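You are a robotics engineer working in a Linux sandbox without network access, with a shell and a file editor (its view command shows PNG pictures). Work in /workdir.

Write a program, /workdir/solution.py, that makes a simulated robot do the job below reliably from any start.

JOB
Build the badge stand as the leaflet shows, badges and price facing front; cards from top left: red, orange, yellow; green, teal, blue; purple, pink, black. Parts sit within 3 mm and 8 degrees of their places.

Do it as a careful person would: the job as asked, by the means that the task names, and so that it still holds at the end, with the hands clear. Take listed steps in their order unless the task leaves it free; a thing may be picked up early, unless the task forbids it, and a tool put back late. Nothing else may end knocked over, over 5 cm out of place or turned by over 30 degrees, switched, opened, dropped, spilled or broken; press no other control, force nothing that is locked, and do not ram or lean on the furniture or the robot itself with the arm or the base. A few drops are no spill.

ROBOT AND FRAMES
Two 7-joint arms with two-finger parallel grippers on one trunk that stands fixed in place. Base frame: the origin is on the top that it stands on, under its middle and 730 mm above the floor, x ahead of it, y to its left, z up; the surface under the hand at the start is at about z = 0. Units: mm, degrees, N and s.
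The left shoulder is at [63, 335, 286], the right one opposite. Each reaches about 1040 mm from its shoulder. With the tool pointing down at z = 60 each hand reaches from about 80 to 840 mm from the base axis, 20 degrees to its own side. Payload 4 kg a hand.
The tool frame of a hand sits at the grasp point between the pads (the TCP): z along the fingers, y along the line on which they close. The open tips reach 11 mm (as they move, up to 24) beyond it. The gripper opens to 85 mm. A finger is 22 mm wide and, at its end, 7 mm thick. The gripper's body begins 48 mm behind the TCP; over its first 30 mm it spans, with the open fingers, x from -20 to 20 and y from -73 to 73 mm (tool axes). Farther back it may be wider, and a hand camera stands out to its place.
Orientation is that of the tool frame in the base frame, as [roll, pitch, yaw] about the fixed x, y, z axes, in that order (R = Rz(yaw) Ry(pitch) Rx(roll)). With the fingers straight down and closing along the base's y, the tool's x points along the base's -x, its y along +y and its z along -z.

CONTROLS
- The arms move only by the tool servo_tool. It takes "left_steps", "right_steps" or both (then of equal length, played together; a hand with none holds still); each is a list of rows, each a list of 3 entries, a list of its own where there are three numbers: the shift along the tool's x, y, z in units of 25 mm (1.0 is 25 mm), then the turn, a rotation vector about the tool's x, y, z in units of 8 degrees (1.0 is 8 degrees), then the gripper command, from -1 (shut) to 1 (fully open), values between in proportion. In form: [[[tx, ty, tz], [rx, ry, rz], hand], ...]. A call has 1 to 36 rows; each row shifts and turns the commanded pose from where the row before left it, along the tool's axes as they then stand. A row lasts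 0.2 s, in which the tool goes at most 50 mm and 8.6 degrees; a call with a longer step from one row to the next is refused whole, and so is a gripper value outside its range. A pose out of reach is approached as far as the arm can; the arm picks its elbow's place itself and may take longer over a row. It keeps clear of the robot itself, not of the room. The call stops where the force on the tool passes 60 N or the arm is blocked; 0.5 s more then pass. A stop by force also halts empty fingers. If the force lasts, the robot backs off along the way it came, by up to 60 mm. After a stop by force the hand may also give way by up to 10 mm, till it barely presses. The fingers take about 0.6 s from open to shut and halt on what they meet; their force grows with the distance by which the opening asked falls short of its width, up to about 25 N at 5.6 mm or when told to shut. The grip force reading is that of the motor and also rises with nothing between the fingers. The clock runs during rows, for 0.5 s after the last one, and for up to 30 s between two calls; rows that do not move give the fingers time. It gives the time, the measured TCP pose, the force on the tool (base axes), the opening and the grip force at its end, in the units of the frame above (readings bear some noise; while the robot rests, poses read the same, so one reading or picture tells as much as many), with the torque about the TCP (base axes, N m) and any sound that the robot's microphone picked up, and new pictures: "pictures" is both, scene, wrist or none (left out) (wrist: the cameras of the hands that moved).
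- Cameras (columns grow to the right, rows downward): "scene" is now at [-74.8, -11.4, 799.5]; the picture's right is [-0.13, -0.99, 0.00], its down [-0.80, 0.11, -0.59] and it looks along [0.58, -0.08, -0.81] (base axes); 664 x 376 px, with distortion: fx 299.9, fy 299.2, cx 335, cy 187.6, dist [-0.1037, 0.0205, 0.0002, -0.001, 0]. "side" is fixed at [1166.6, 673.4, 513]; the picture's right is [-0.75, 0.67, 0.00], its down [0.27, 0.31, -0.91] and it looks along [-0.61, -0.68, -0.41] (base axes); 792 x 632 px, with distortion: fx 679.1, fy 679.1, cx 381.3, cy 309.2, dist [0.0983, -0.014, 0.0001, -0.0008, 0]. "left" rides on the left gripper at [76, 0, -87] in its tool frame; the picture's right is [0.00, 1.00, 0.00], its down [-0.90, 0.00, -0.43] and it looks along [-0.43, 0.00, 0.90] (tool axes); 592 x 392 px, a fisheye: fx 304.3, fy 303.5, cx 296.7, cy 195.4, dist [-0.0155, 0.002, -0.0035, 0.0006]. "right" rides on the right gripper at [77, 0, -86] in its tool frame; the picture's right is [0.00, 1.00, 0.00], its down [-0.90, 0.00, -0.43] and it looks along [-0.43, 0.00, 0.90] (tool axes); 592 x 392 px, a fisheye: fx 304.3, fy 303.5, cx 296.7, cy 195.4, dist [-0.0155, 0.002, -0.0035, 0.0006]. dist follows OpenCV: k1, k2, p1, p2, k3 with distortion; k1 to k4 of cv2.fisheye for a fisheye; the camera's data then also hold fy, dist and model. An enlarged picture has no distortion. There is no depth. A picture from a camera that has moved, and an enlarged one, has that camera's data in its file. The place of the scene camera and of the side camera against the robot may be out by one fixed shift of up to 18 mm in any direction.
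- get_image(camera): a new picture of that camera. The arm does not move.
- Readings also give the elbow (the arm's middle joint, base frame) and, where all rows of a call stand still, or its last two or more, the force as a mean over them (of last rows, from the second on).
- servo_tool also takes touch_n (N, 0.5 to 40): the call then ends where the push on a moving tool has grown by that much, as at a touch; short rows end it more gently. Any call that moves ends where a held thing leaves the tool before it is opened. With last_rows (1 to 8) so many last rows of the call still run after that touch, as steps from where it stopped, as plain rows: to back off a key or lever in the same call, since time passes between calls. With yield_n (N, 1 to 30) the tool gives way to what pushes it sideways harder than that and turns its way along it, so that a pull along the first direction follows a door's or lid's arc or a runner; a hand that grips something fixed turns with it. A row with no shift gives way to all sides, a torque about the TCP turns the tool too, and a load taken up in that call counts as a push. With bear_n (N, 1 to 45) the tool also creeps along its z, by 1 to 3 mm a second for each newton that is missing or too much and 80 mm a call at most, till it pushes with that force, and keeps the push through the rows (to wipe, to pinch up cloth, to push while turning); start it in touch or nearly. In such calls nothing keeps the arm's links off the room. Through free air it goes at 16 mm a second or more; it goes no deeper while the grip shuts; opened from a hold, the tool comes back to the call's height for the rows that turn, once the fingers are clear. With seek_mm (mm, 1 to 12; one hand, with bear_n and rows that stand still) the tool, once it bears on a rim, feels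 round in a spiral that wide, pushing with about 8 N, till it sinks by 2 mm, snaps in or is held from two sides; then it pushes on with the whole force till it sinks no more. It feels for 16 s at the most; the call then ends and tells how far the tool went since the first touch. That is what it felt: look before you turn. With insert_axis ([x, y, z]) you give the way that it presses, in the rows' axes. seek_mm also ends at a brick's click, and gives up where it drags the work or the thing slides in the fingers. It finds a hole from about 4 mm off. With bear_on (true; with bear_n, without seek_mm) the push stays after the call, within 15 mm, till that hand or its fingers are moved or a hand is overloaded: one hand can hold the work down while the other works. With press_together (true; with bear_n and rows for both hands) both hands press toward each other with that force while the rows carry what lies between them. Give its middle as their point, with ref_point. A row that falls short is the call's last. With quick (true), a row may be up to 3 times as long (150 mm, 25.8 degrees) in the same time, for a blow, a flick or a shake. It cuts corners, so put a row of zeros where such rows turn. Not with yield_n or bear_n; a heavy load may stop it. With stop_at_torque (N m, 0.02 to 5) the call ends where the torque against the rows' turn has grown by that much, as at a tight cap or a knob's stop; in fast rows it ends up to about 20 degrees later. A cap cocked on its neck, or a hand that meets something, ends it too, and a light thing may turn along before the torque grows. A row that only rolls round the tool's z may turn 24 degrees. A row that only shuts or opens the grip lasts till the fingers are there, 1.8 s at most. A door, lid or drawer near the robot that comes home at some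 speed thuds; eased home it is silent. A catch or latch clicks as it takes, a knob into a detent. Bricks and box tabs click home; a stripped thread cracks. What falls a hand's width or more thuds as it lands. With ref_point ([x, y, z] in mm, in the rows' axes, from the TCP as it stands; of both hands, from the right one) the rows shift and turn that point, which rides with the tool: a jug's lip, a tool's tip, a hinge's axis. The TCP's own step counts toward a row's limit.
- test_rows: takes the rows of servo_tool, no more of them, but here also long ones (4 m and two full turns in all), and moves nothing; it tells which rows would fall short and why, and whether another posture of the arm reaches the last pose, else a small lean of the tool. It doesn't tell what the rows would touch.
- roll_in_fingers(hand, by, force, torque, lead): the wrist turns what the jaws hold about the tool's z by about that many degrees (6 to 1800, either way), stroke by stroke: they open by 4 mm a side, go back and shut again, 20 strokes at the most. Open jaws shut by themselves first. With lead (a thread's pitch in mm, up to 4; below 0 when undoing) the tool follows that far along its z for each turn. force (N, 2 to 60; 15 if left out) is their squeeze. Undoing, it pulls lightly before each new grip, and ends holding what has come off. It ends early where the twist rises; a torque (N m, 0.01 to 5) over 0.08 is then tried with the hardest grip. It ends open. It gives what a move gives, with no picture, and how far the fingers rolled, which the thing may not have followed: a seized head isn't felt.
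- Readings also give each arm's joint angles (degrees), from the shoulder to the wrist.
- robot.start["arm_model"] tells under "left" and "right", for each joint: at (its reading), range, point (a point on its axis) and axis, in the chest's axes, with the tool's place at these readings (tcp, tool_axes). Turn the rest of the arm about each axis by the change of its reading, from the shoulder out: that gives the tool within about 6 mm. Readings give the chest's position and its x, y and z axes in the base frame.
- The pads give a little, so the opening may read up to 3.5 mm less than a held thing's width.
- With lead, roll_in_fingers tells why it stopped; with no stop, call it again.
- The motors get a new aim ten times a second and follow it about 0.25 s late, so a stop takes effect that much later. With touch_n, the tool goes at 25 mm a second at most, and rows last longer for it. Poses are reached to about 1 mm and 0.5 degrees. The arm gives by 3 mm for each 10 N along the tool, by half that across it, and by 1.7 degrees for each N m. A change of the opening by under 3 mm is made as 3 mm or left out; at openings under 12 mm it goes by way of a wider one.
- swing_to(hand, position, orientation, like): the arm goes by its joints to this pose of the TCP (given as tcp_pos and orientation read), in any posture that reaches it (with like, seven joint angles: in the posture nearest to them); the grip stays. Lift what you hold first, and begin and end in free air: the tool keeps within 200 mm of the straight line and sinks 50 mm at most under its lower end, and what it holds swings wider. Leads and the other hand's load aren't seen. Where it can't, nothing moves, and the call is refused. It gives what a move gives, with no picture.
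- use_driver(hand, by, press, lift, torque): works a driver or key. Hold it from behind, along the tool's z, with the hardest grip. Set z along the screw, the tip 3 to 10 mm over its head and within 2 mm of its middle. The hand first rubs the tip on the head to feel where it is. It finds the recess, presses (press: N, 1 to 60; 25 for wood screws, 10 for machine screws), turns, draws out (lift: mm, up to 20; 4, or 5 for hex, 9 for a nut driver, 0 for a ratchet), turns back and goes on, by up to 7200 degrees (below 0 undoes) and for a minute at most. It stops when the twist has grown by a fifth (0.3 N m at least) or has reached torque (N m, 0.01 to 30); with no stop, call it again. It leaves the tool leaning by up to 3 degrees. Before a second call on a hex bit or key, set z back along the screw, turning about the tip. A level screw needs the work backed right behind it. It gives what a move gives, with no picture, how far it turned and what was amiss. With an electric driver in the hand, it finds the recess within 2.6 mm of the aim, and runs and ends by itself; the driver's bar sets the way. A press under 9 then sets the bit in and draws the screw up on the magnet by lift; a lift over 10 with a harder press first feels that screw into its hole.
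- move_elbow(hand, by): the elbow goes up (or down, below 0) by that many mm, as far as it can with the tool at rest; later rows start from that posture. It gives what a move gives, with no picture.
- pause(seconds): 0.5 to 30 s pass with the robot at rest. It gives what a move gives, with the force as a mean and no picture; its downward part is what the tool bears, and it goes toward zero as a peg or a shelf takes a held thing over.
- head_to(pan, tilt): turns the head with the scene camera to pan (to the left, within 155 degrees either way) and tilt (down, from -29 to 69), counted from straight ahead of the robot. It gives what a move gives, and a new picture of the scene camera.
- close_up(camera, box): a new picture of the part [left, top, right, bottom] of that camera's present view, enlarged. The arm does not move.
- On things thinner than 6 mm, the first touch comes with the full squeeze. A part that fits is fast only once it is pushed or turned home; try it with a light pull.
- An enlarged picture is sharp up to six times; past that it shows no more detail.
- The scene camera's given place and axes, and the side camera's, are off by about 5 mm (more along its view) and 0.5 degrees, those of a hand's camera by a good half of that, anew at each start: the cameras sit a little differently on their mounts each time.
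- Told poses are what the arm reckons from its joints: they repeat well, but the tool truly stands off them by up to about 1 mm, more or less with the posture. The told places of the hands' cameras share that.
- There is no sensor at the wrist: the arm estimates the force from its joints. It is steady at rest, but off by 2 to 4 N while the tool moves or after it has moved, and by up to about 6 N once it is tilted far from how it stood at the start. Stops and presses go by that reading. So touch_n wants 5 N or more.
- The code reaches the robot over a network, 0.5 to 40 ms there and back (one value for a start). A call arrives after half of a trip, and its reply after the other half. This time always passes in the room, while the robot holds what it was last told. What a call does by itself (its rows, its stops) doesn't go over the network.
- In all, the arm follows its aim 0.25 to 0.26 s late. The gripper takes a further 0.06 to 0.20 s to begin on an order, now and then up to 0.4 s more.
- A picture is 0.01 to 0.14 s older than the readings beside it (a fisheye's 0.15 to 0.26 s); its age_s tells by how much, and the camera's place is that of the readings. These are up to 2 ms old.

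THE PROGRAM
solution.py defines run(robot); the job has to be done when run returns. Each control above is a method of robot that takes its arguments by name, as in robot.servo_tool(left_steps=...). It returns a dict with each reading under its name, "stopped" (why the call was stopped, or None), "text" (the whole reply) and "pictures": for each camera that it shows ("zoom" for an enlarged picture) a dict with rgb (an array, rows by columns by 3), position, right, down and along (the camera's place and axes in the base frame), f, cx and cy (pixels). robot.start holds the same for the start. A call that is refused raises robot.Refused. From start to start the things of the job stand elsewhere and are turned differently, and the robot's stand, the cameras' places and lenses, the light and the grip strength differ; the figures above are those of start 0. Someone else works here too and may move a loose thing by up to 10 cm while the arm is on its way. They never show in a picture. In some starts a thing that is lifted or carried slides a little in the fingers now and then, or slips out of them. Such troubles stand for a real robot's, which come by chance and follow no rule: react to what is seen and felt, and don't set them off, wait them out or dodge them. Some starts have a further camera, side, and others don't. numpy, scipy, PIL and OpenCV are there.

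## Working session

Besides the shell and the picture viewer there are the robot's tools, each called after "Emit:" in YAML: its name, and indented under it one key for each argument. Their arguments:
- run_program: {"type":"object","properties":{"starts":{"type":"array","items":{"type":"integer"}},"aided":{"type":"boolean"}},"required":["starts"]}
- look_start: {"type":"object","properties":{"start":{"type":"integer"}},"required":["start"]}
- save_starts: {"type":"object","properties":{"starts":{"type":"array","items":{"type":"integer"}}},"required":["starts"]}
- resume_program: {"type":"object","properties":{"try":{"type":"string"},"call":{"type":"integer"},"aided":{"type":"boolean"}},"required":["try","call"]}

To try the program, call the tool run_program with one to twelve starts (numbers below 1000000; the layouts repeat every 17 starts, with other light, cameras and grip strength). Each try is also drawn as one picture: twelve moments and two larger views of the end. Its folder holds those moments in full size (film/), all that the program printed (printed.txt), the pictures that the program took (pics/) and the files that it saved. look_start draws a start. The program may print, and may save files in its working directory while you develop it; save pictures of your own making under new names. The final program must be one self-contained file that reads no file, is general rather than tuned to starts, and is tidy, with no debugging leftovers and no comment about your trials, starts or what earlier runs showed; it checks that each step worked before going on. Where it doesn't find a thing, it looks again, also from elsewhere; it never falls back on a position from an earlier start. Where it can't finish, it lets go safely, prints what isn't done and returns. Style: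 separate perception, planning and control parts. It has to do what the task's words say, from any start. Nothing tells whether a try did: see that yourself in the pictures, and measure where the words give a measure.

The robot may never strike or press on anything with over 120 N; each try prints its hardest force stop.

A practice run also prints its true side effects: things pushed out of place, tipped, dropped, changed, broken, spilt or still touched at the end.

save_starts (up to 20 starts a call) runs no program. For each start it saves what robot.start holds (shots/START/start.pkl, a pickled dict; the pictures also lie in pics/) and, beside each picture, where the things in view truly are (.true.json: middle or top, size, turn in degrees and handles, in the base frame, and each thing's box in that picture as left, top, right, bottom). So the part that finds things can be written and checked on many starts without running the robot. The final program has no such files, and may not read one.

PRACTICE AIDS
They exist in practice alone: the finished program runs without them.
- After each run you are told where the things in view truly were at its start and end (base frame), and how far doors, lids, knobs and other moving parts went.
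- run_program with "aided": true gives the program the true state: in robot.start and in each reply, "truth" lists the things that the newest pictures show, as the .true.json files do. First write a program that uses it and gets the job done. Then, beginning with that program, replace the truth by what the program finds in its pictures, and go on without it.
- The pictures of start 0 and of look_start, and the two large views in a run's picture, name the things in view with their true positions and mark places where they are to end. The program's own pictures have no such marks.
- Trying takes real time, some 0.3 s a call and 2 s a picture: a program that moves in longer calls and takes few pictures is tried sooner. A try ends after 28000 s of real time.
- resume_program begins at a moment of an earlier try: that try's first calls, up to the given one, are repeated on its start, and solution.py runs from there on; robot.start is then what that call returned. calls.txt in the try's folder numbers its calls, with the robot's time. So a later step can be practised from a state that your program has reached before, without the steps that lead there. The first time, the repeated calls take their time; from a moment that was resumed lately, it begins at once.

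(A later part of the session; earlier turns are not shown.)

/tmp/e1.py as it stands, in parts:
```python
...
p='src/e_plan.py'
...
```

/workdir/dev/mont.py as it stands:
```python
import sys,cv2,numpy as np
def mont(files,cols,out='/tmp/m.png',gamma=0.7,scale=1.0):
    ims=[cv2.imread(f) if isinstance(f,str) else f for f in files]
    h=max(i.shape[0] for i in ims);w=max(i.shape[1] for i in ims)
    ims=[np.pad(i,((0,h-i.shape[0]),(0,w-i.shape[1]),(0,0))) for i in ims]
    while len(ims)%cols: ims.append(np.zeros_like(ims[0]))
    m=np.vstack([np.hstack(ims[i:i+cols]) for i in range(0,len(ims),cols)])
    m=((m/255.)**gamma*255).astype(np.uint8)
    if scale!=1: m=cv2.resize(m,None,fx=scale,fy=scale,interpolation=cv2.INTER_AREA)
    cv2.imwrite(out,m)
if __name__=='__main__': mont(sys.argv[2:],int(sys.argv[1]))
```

```bash
cd /workdir; for s in $(seq 112 123); do cmp solution.py runs/035_start$s/solution.py; echo -n "$s: "; ls runs/035_start$s/film | tr '\n' ' '; echo; done; python3 -c "
from PIL import Image
import glob
for f in sorted(glob.glob('runs/035_start112/film/*'))+['runs/035_start112/film.png']: print(f, Image.open(f).size)"; tail -15 runs/035_start112/calls.txt
```

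```text
112: 00_0s.png 01_33s.png 02_76s.png 03_132s.png 04_173s.png 05_220s.png 06_345s.png 07_431s.png 08_536s.png 09_663s.png 10_915s.png 11_1033s.png 
113: 00_0s.png 01_39s.png 02_83s.png 03_137s.png 04_171s.png 05_247s.png 06_308s.png 07_436s.png 08_542s.png 09_668s.png 10_917s.png 11_1009s.png 
114: 00_0s.png 01_40s.png 02_67s.png 03_136s.png 04_173s.png 05_219s.png 06_278s.png 07_349s.png 08_433s.png 09_597s.png 10_741s.png 11_882s.png 
115: 00_0s.png 01_41s.png 02_76s.png 03_129s.png 04_167s.png 05_215s.png 06_284s.png 07_357s.png 08_445s.png 09_553s.png 10_724s.png 11_880s.png 
116: 00_0s.png 01_33s.png 02_68s.png 03_119s.png 04_152s.png 05_194s.png 06_288s.png 07_365s.png 08_459s.png 09_568s.png 10_746s.png 11_902s.png 
117: 00_0s.png 01_39s.png 02_83s.png 03_132s.png 04_175s.png 05_222s.png 06_313s.png 07_393s.png 08_487s.png 09_601s.png 10_826s.png 11_935s.png 
118: 00_0s.png 01_40s.png 02_67s.png 03_136s.png 04_180s.png 05_232s.png 06_314s.png 07_407s.png 08_503s.png 09_692s.png 10_858s.png 11_1046s.png 
119: 00_0s.png 01_40s.png 02_83s.png 03_136s.png 04_198s.png 05_249s.png 06_382s.png 07_481s.png 08_669s.png 09_827s.png 10_1075s.png 11_1172s.png 
120: 00_0s.png 01_39s.png 02_74s.png 03_127s.png 04_165s.png 05_210s.png 06_278s.png 07_353s.png 08_440s.png 09_549s.png 10_720s.png 11_872s.png 
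121: 00_0s.png 01_40s.png 02_82s.png 03_138s.png 04_179s.png 05_228s.png 06_327s.png 07_406s.png 08_507s.png 09_628s.png 10_899s.png 11_1014s.png 
122: 00_0s.png 01_39s.png 02_66s.png 03_137s.png 04_178s.png 05_222s.png 06_280s.png 07_349s.png 08_440s.png 09_606s.png 10_756s.png 11_914s.png 
123: 00_0s.png 01_41s.png 02_84s.png 03_138s.png 04_179s.png 05_256s.png 06_322s.png 07_449s.png 08_565s.png 09_698s.png 10_966s.png 11_1026s.png 
runs/035_start112/film/00_0s.png (640, 400)
runs/035_start112/film/01_33s.png (640, 400)
runs/035_start112/film/02_76s.png (640, 400)
runs/035_start112/film/03_132s.png (640, 400)
runs/035_start112/film/04_173s.png (640, 400)
runs/035_start112/film/05_220s.png (640, 400)
runs/035_start112/film/06_345s.png (640, 400)
runs/035_start112/film/07_431s.png (640, 400)
runs/035_start112/film/08_536s.png (640, 400)
runs/035_start112/film/09_663s.png (640, 400)
runs/035_start112/film/10_915s.png (640, 400)
runs/035_start112/film/11_1033s.png (640, 400)
runs/035_start112/film.png (1280, 1000)
546 996.4 s servo_tool
547 996.4 s close_up
548 999.4 s servo_tool
549 999.4 s close_up
550 1003.0 s servo_tool
551 1003.1 s close_up
552 1007.3 s servo_tool
553 1007.4 s close_up
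554 1010.6 s servo_tool
555 1010.6 s close_up
556 1018.6 s servo_tool
557 1019.5 s servo_tool
558 1021.9 s servo_tool
559 1021.9 s close_up
560 1032.8 s servo_tool
```

View /workdir/runs/035_start112/film.png

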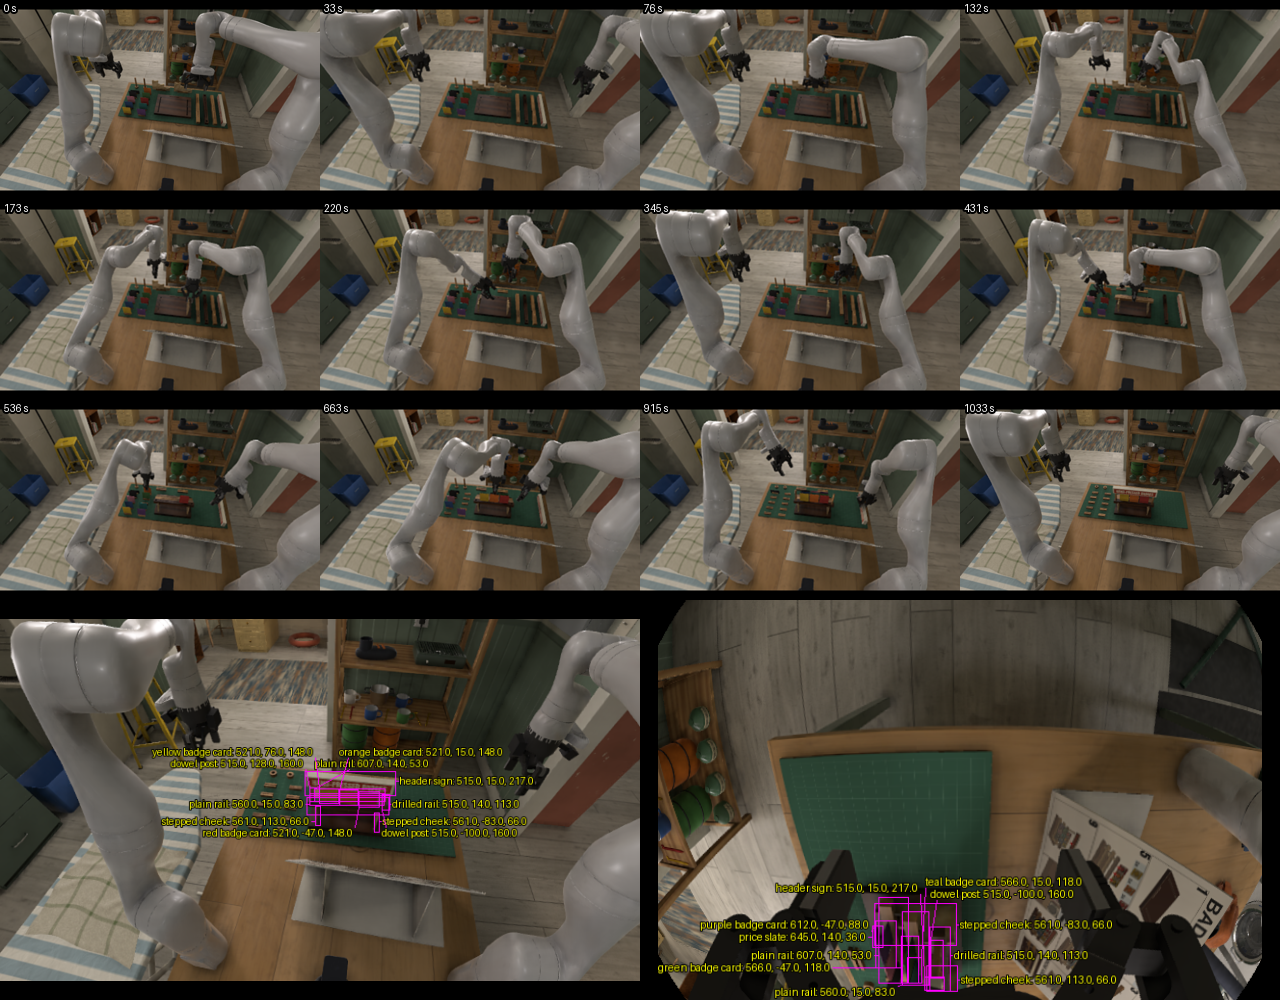

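```bash
cd /workdir; python3 - <<'E'
import glob,sys,cv2
sys.path.insert(0,'dev')
from mont import mont
ims=[]
for s in range(112,124):
    f=sorted(glob.glob(f'runs/035_start{s}/pics/*.png'),key=lambda p:int(p.split('/')[-1].split('_')[0]))[-1]
    im=cv2.imread(f); print(f,im.shape)
    k=480/max(im.shape[:2]); im=cv2.resize(im,None,fx=k,fy=k,interpolation=cv2.INTER_AREA)
    cv2.putText(im,str(s),(5,20),0,0.7,(0,255,255),2); ims.append(im)
mont(ims,3)
E
```

```text
runs/035_start112/pics/607_zoom.png (592, 592, 3)
runs/035_start113/pics/593_zoom.png (592, 592, 3)
runs/035_start114/pics/554_zoom.png (592, 592, 3)
runs/035_start115/pics/549_zoom.png (592, 592, 3)
runs/035_start116/pics/545_zoom.png (592, 592, 3)
runs/035_start117/pics/566_zoom.png (592, 592, 3)
runs/035_start118/pics/615_zoom.png (592, 592, 3)
runs/035_start119/pics/674_zoom.png (592, 592, 3)
runs/035_start120/pics/544_zoom.png (592, 592, 3)
runs/035_start121/pics/595_zoom.png (592, 592, 3)
runs/035_start122/pics/576_zoom.png (592, 592, 3)
runs/035_start123/pics/609_zoom.png (592, 592, 3)
```

View /tmp/m.png

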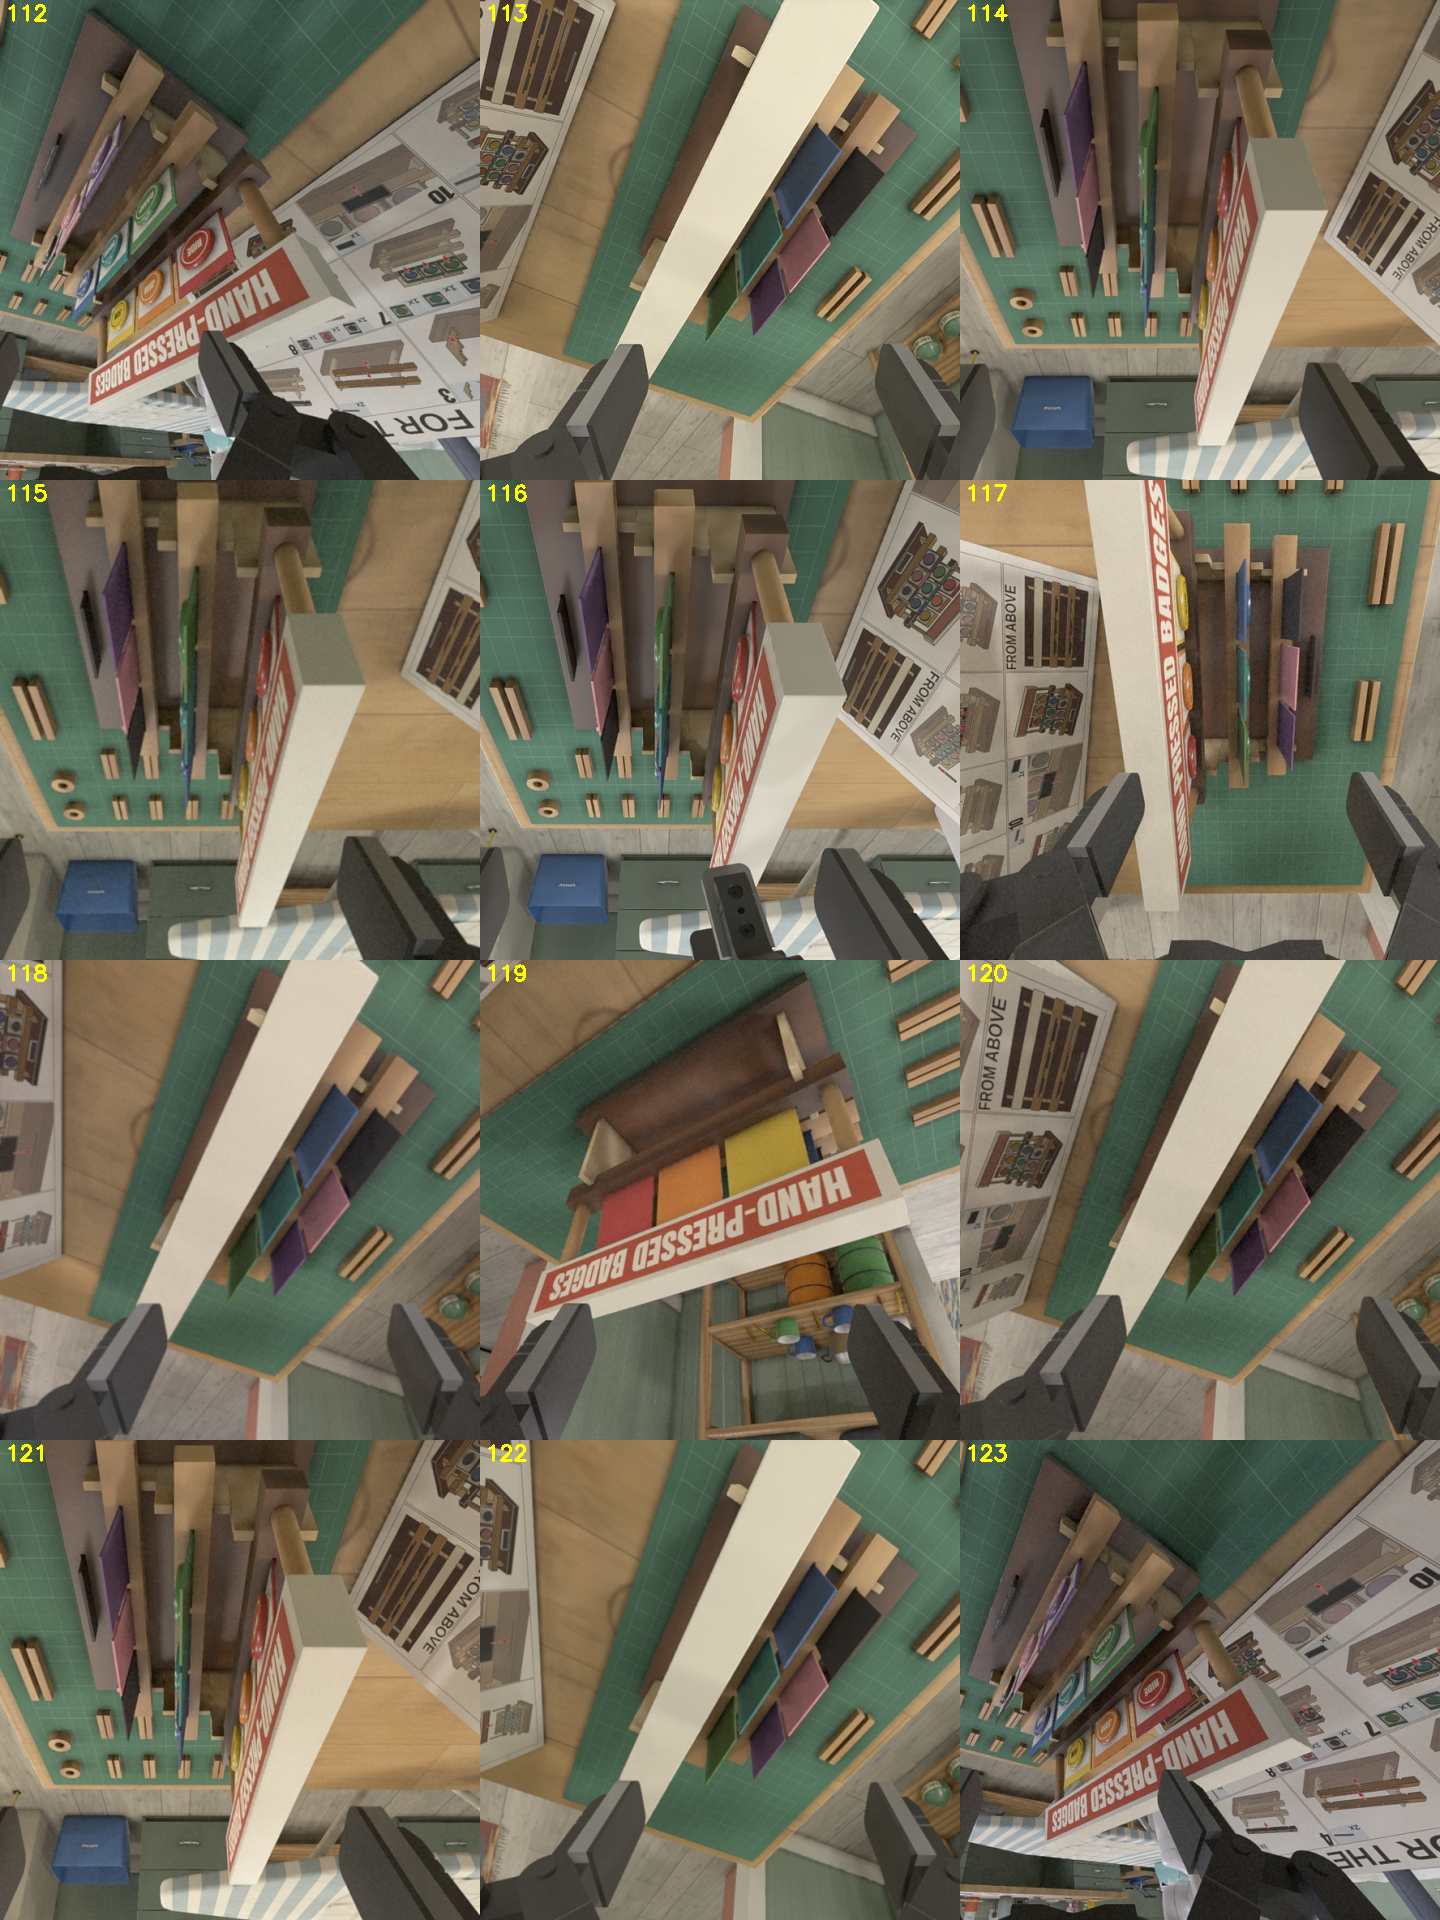

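```bash
cd /workdir; python3 - <<'E'
import glob,sys,cv2
sys.path.insert(0,'dev')
from mont import mont
ims=[]
for s in (112,119,123):
    for f in sorted(glob.glob(f'runs/035_start{s}/pics/*.png'),key=lambda p:int(p.split('/')[-1].split('_')[0]))[-9:-1]:
        im=cv2.imread(f)
        k=360/max(im.shape[:2]); im=cv2.resize(im,None,fx=k,fy=k,interpolation=cv2.INTER_AREA)
        cv2.putText(im,f"{s} {f.split('/')[-1][:3]}",(5,20),0,0.6,(0,255,255),2); ims.append(im)
mont(ims,4)
E
```

```text
(no output)
```

View /tmp/m.png

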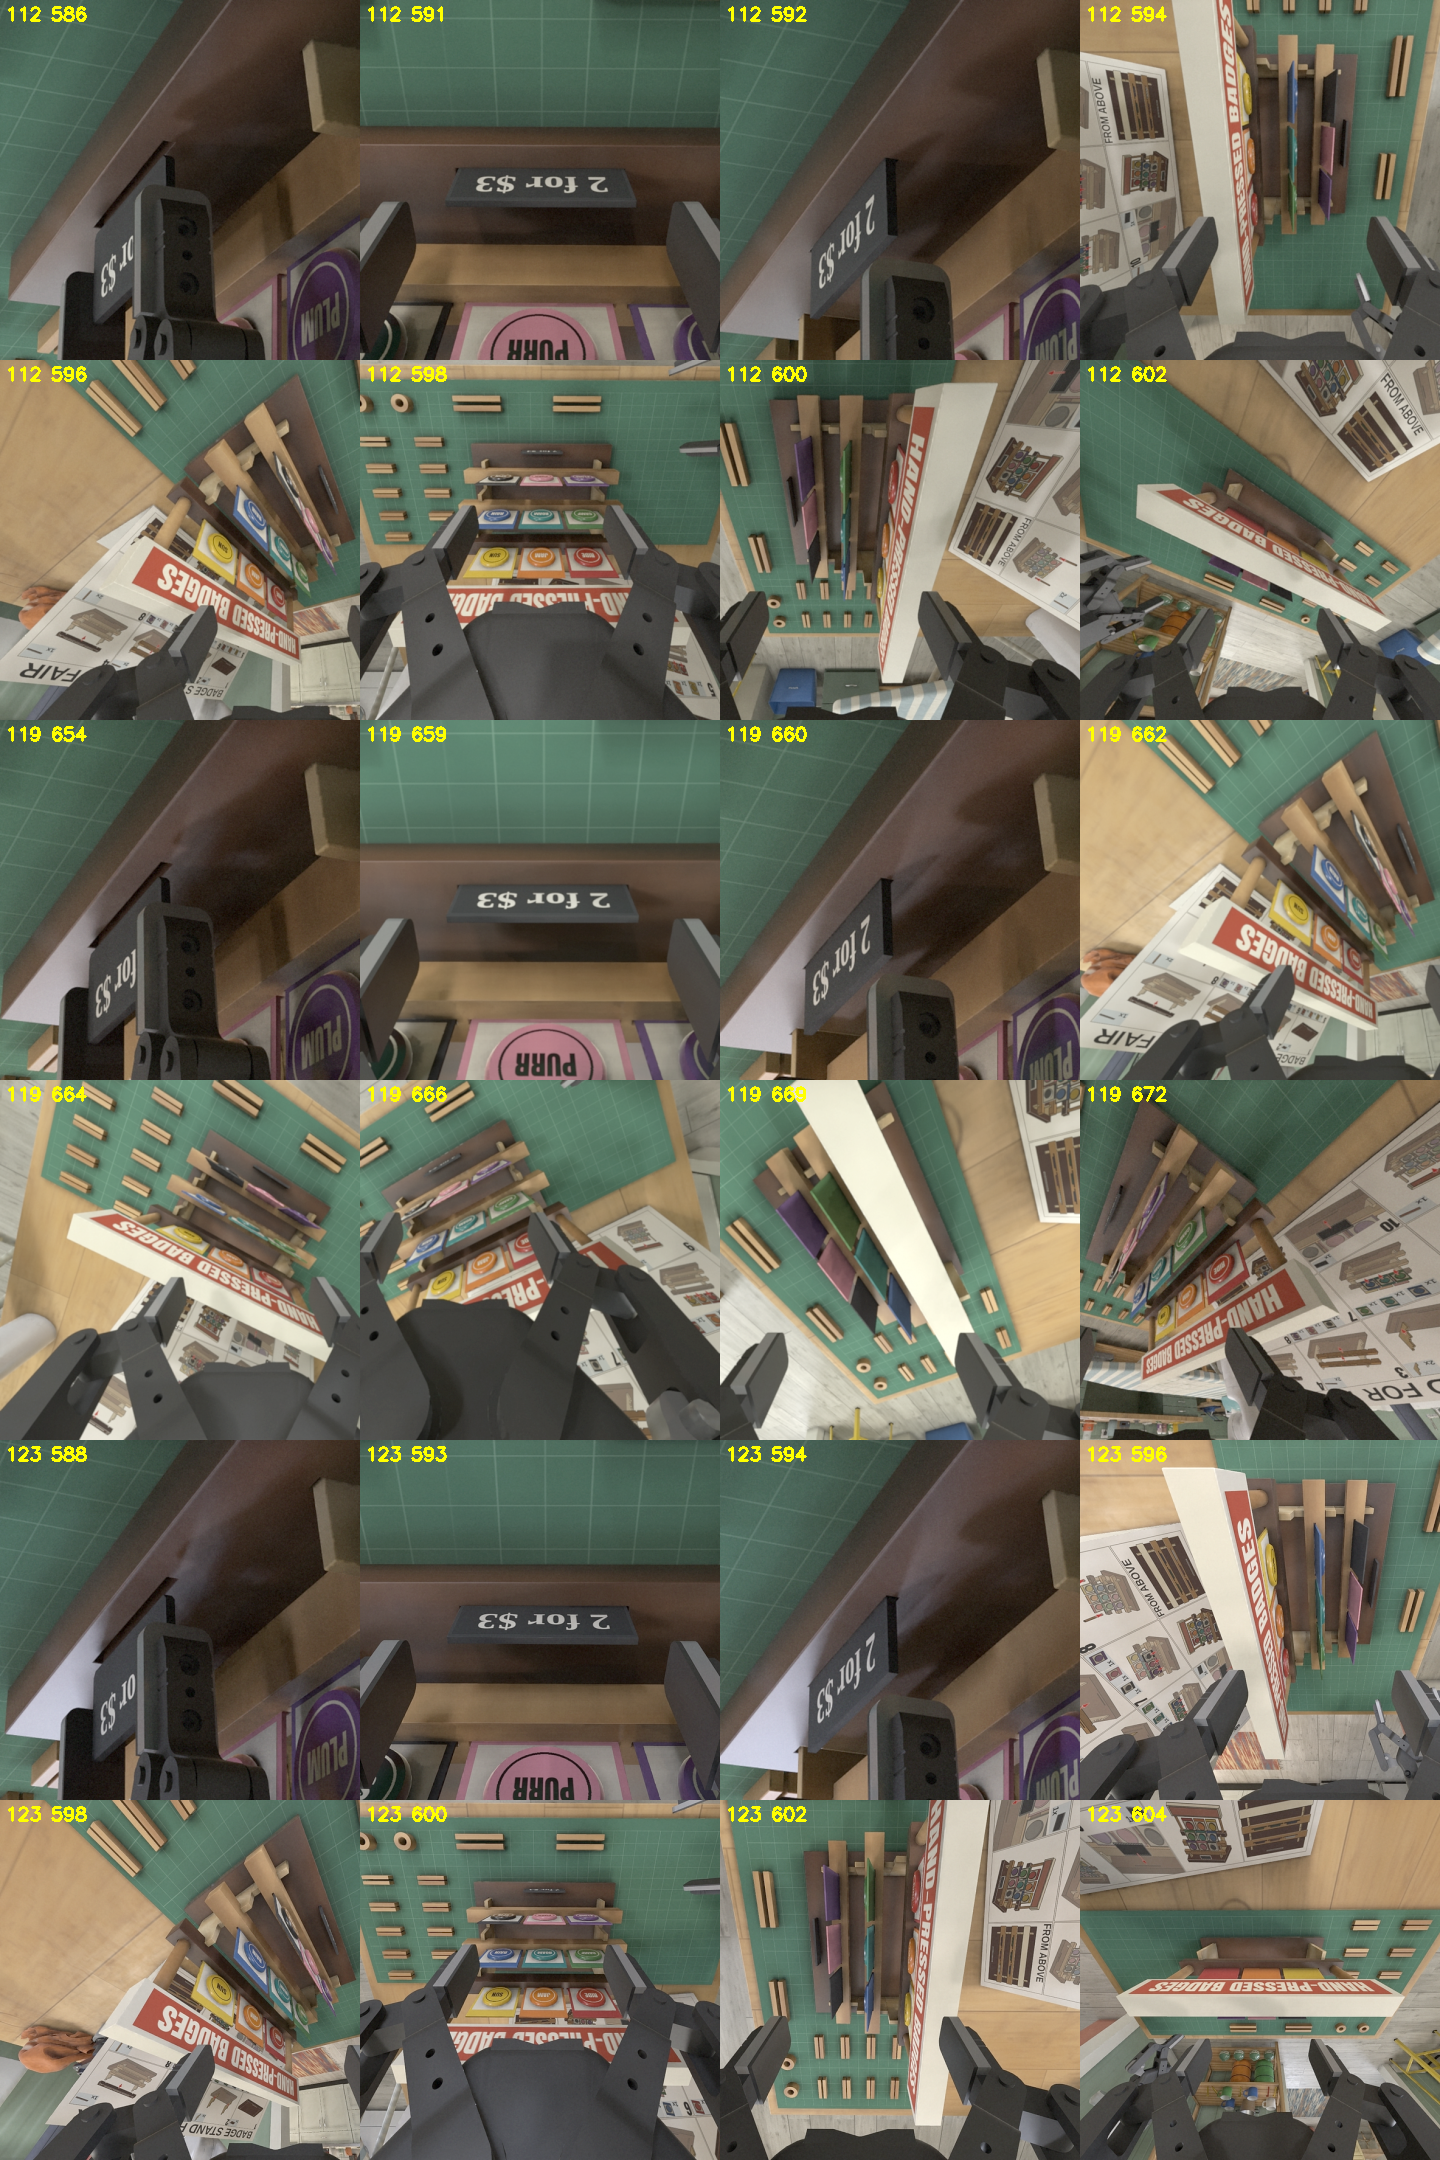

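```bash
cd /workdir; python3 -m py_compile solution.py && echo ok; grep -nE "\bopen\(|pickle|imread|imwrite|np\.load|np\.save|truth|TODO|debug|trial|start [0-9]|^import|^from" solution.py; grep -n "print(" solution.py; for s in $(seq 112 123); do echo "$s: $(tr '\n' '|' < runs/035_start$s/printed.txt)"; done
```

```text
ok
8:import collections
9:import contextlib
10:import copy
11:import functools
12:import itertools
13:import math
15:import cv2
16:import numpy as np
17:import scipy.fft
18:from scipy import ndimage
19:from scipy.linalg import block_diag
20:from scipy.optimize import linear_sum_assignment
21:from scipy.spatial.transform import Rotation
1092:    trials = []
1100:            trials.append((np.dot(shown, [fit.support(body) for body in group]) / (sum(shown) + 20), group))
1102:    for support, group in sorted(trials, key=lambda trial: -trial[0]):
1118:    trials = [part.moved(guess), *(carrier.moved(carrier.anchor) for carrier in carriers)]
1119:    free = dict(zip(trials, [spread, *(carrier.kind.play for carrier in carriers)]))
1121:    fit = Fit(pictures, trials, {**free, **dict.fromkeys(stances, STANCE_DOUBT)}, others, starts)
1122:    grade = min([fit.grade(trials[0]), *(fit.support(trial) + 0.25 for trial in trials[1:])])
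1123:    merit = sum(map(fit.merit, trials))
1125:        merit -= 8 * sum(side * print_on(part.kind, trials[0], side, picture, others)
1129:    return Trial(merit, grade, fit.shown(trials[0]), [trial.pose for trial in trials])
1132:def weakness(trial):
1134:    return 0.15 * trial.shown - trial.merit
1139:    trials = [try_pose(pictures, part, (), guess, SLIGHTLY_OFF, scene, 12) for guess in guesses]
1140:    return sorted((trial for trial in trials
1141:                   if trial.grade > BORNE_OUT and trial.shown > 25 and scene.has_room(part, trial.poses[0])),
1154:        trial = try_pose(pictures, part, carriers, guess, spread, scene, 32)
1156:            best = first = trial
1157:        elif trial.merit > max(best.merit, first.merit + 3 + 0.025 * trial.shown):
1158:            best = trial
1245:            return [trial for trial in plausible(pictures, part, guesses, self)
1246:                    if self.has_colour(part, trial.poses[0], pictures)]
1248:        trials = likely(usual + [T @ cock for T in usual[-2:] for cock in part.kind.cocks[::3]])
1249:        yield from (trial.poses[0] for trial in trials[:1] if trial.grade > 0.7)
1261:        trials += likely([T @ side for T in guesses for side in sides])
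1262:        yield from (trial.poses[0] for trial in sorted(trials, key=weakness))
1268:        trials = [trial for trial in plausible(pictures, part, guesses, self)[:1] if trial.grade > PLAIN]
1269:        for trial in trials:
1270:            part.pose = trial.poses[0]
1274:        return bool(trials)
2522:        trial = part.moved(part.pose)
2523:        free = {trial: STANDING_DOUBT if part.stands else doubt_at(inv(part.pose) @ shift(*part.middle), LYING_DOUBT)}
2527:        there = Fit(pictures, [trial], free, self.scene.bodies(part)).grade(trial) > BORNE_OUT
2529:            part.pose = trial.pose
2365:                print(trouble)
2676:                print(trouble)
2697:        print(f"stopping: {trouble}")
2700:    print("not done: " + ", ".join(undone) if undone else "the stand is built")
112: the plain rail is not where it was|the stand is built|
113: the plain rail slipped out of the fingers|the stand is built|
114: the stand is built|
115: the stand is built|
116: the stand is built|
117: the stand is built|
118: the plain rail is not where it was|the stand is built|
119: the plain rail slipped out of the fingers|the teal card slipped out of the fingers|the stand is built|
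120: the stand is built|
121: the header slipped out of the fingers|the stand is built|
122: the stand is built|
123: the yellow card slipped out of the fingers|the stand is built|
```

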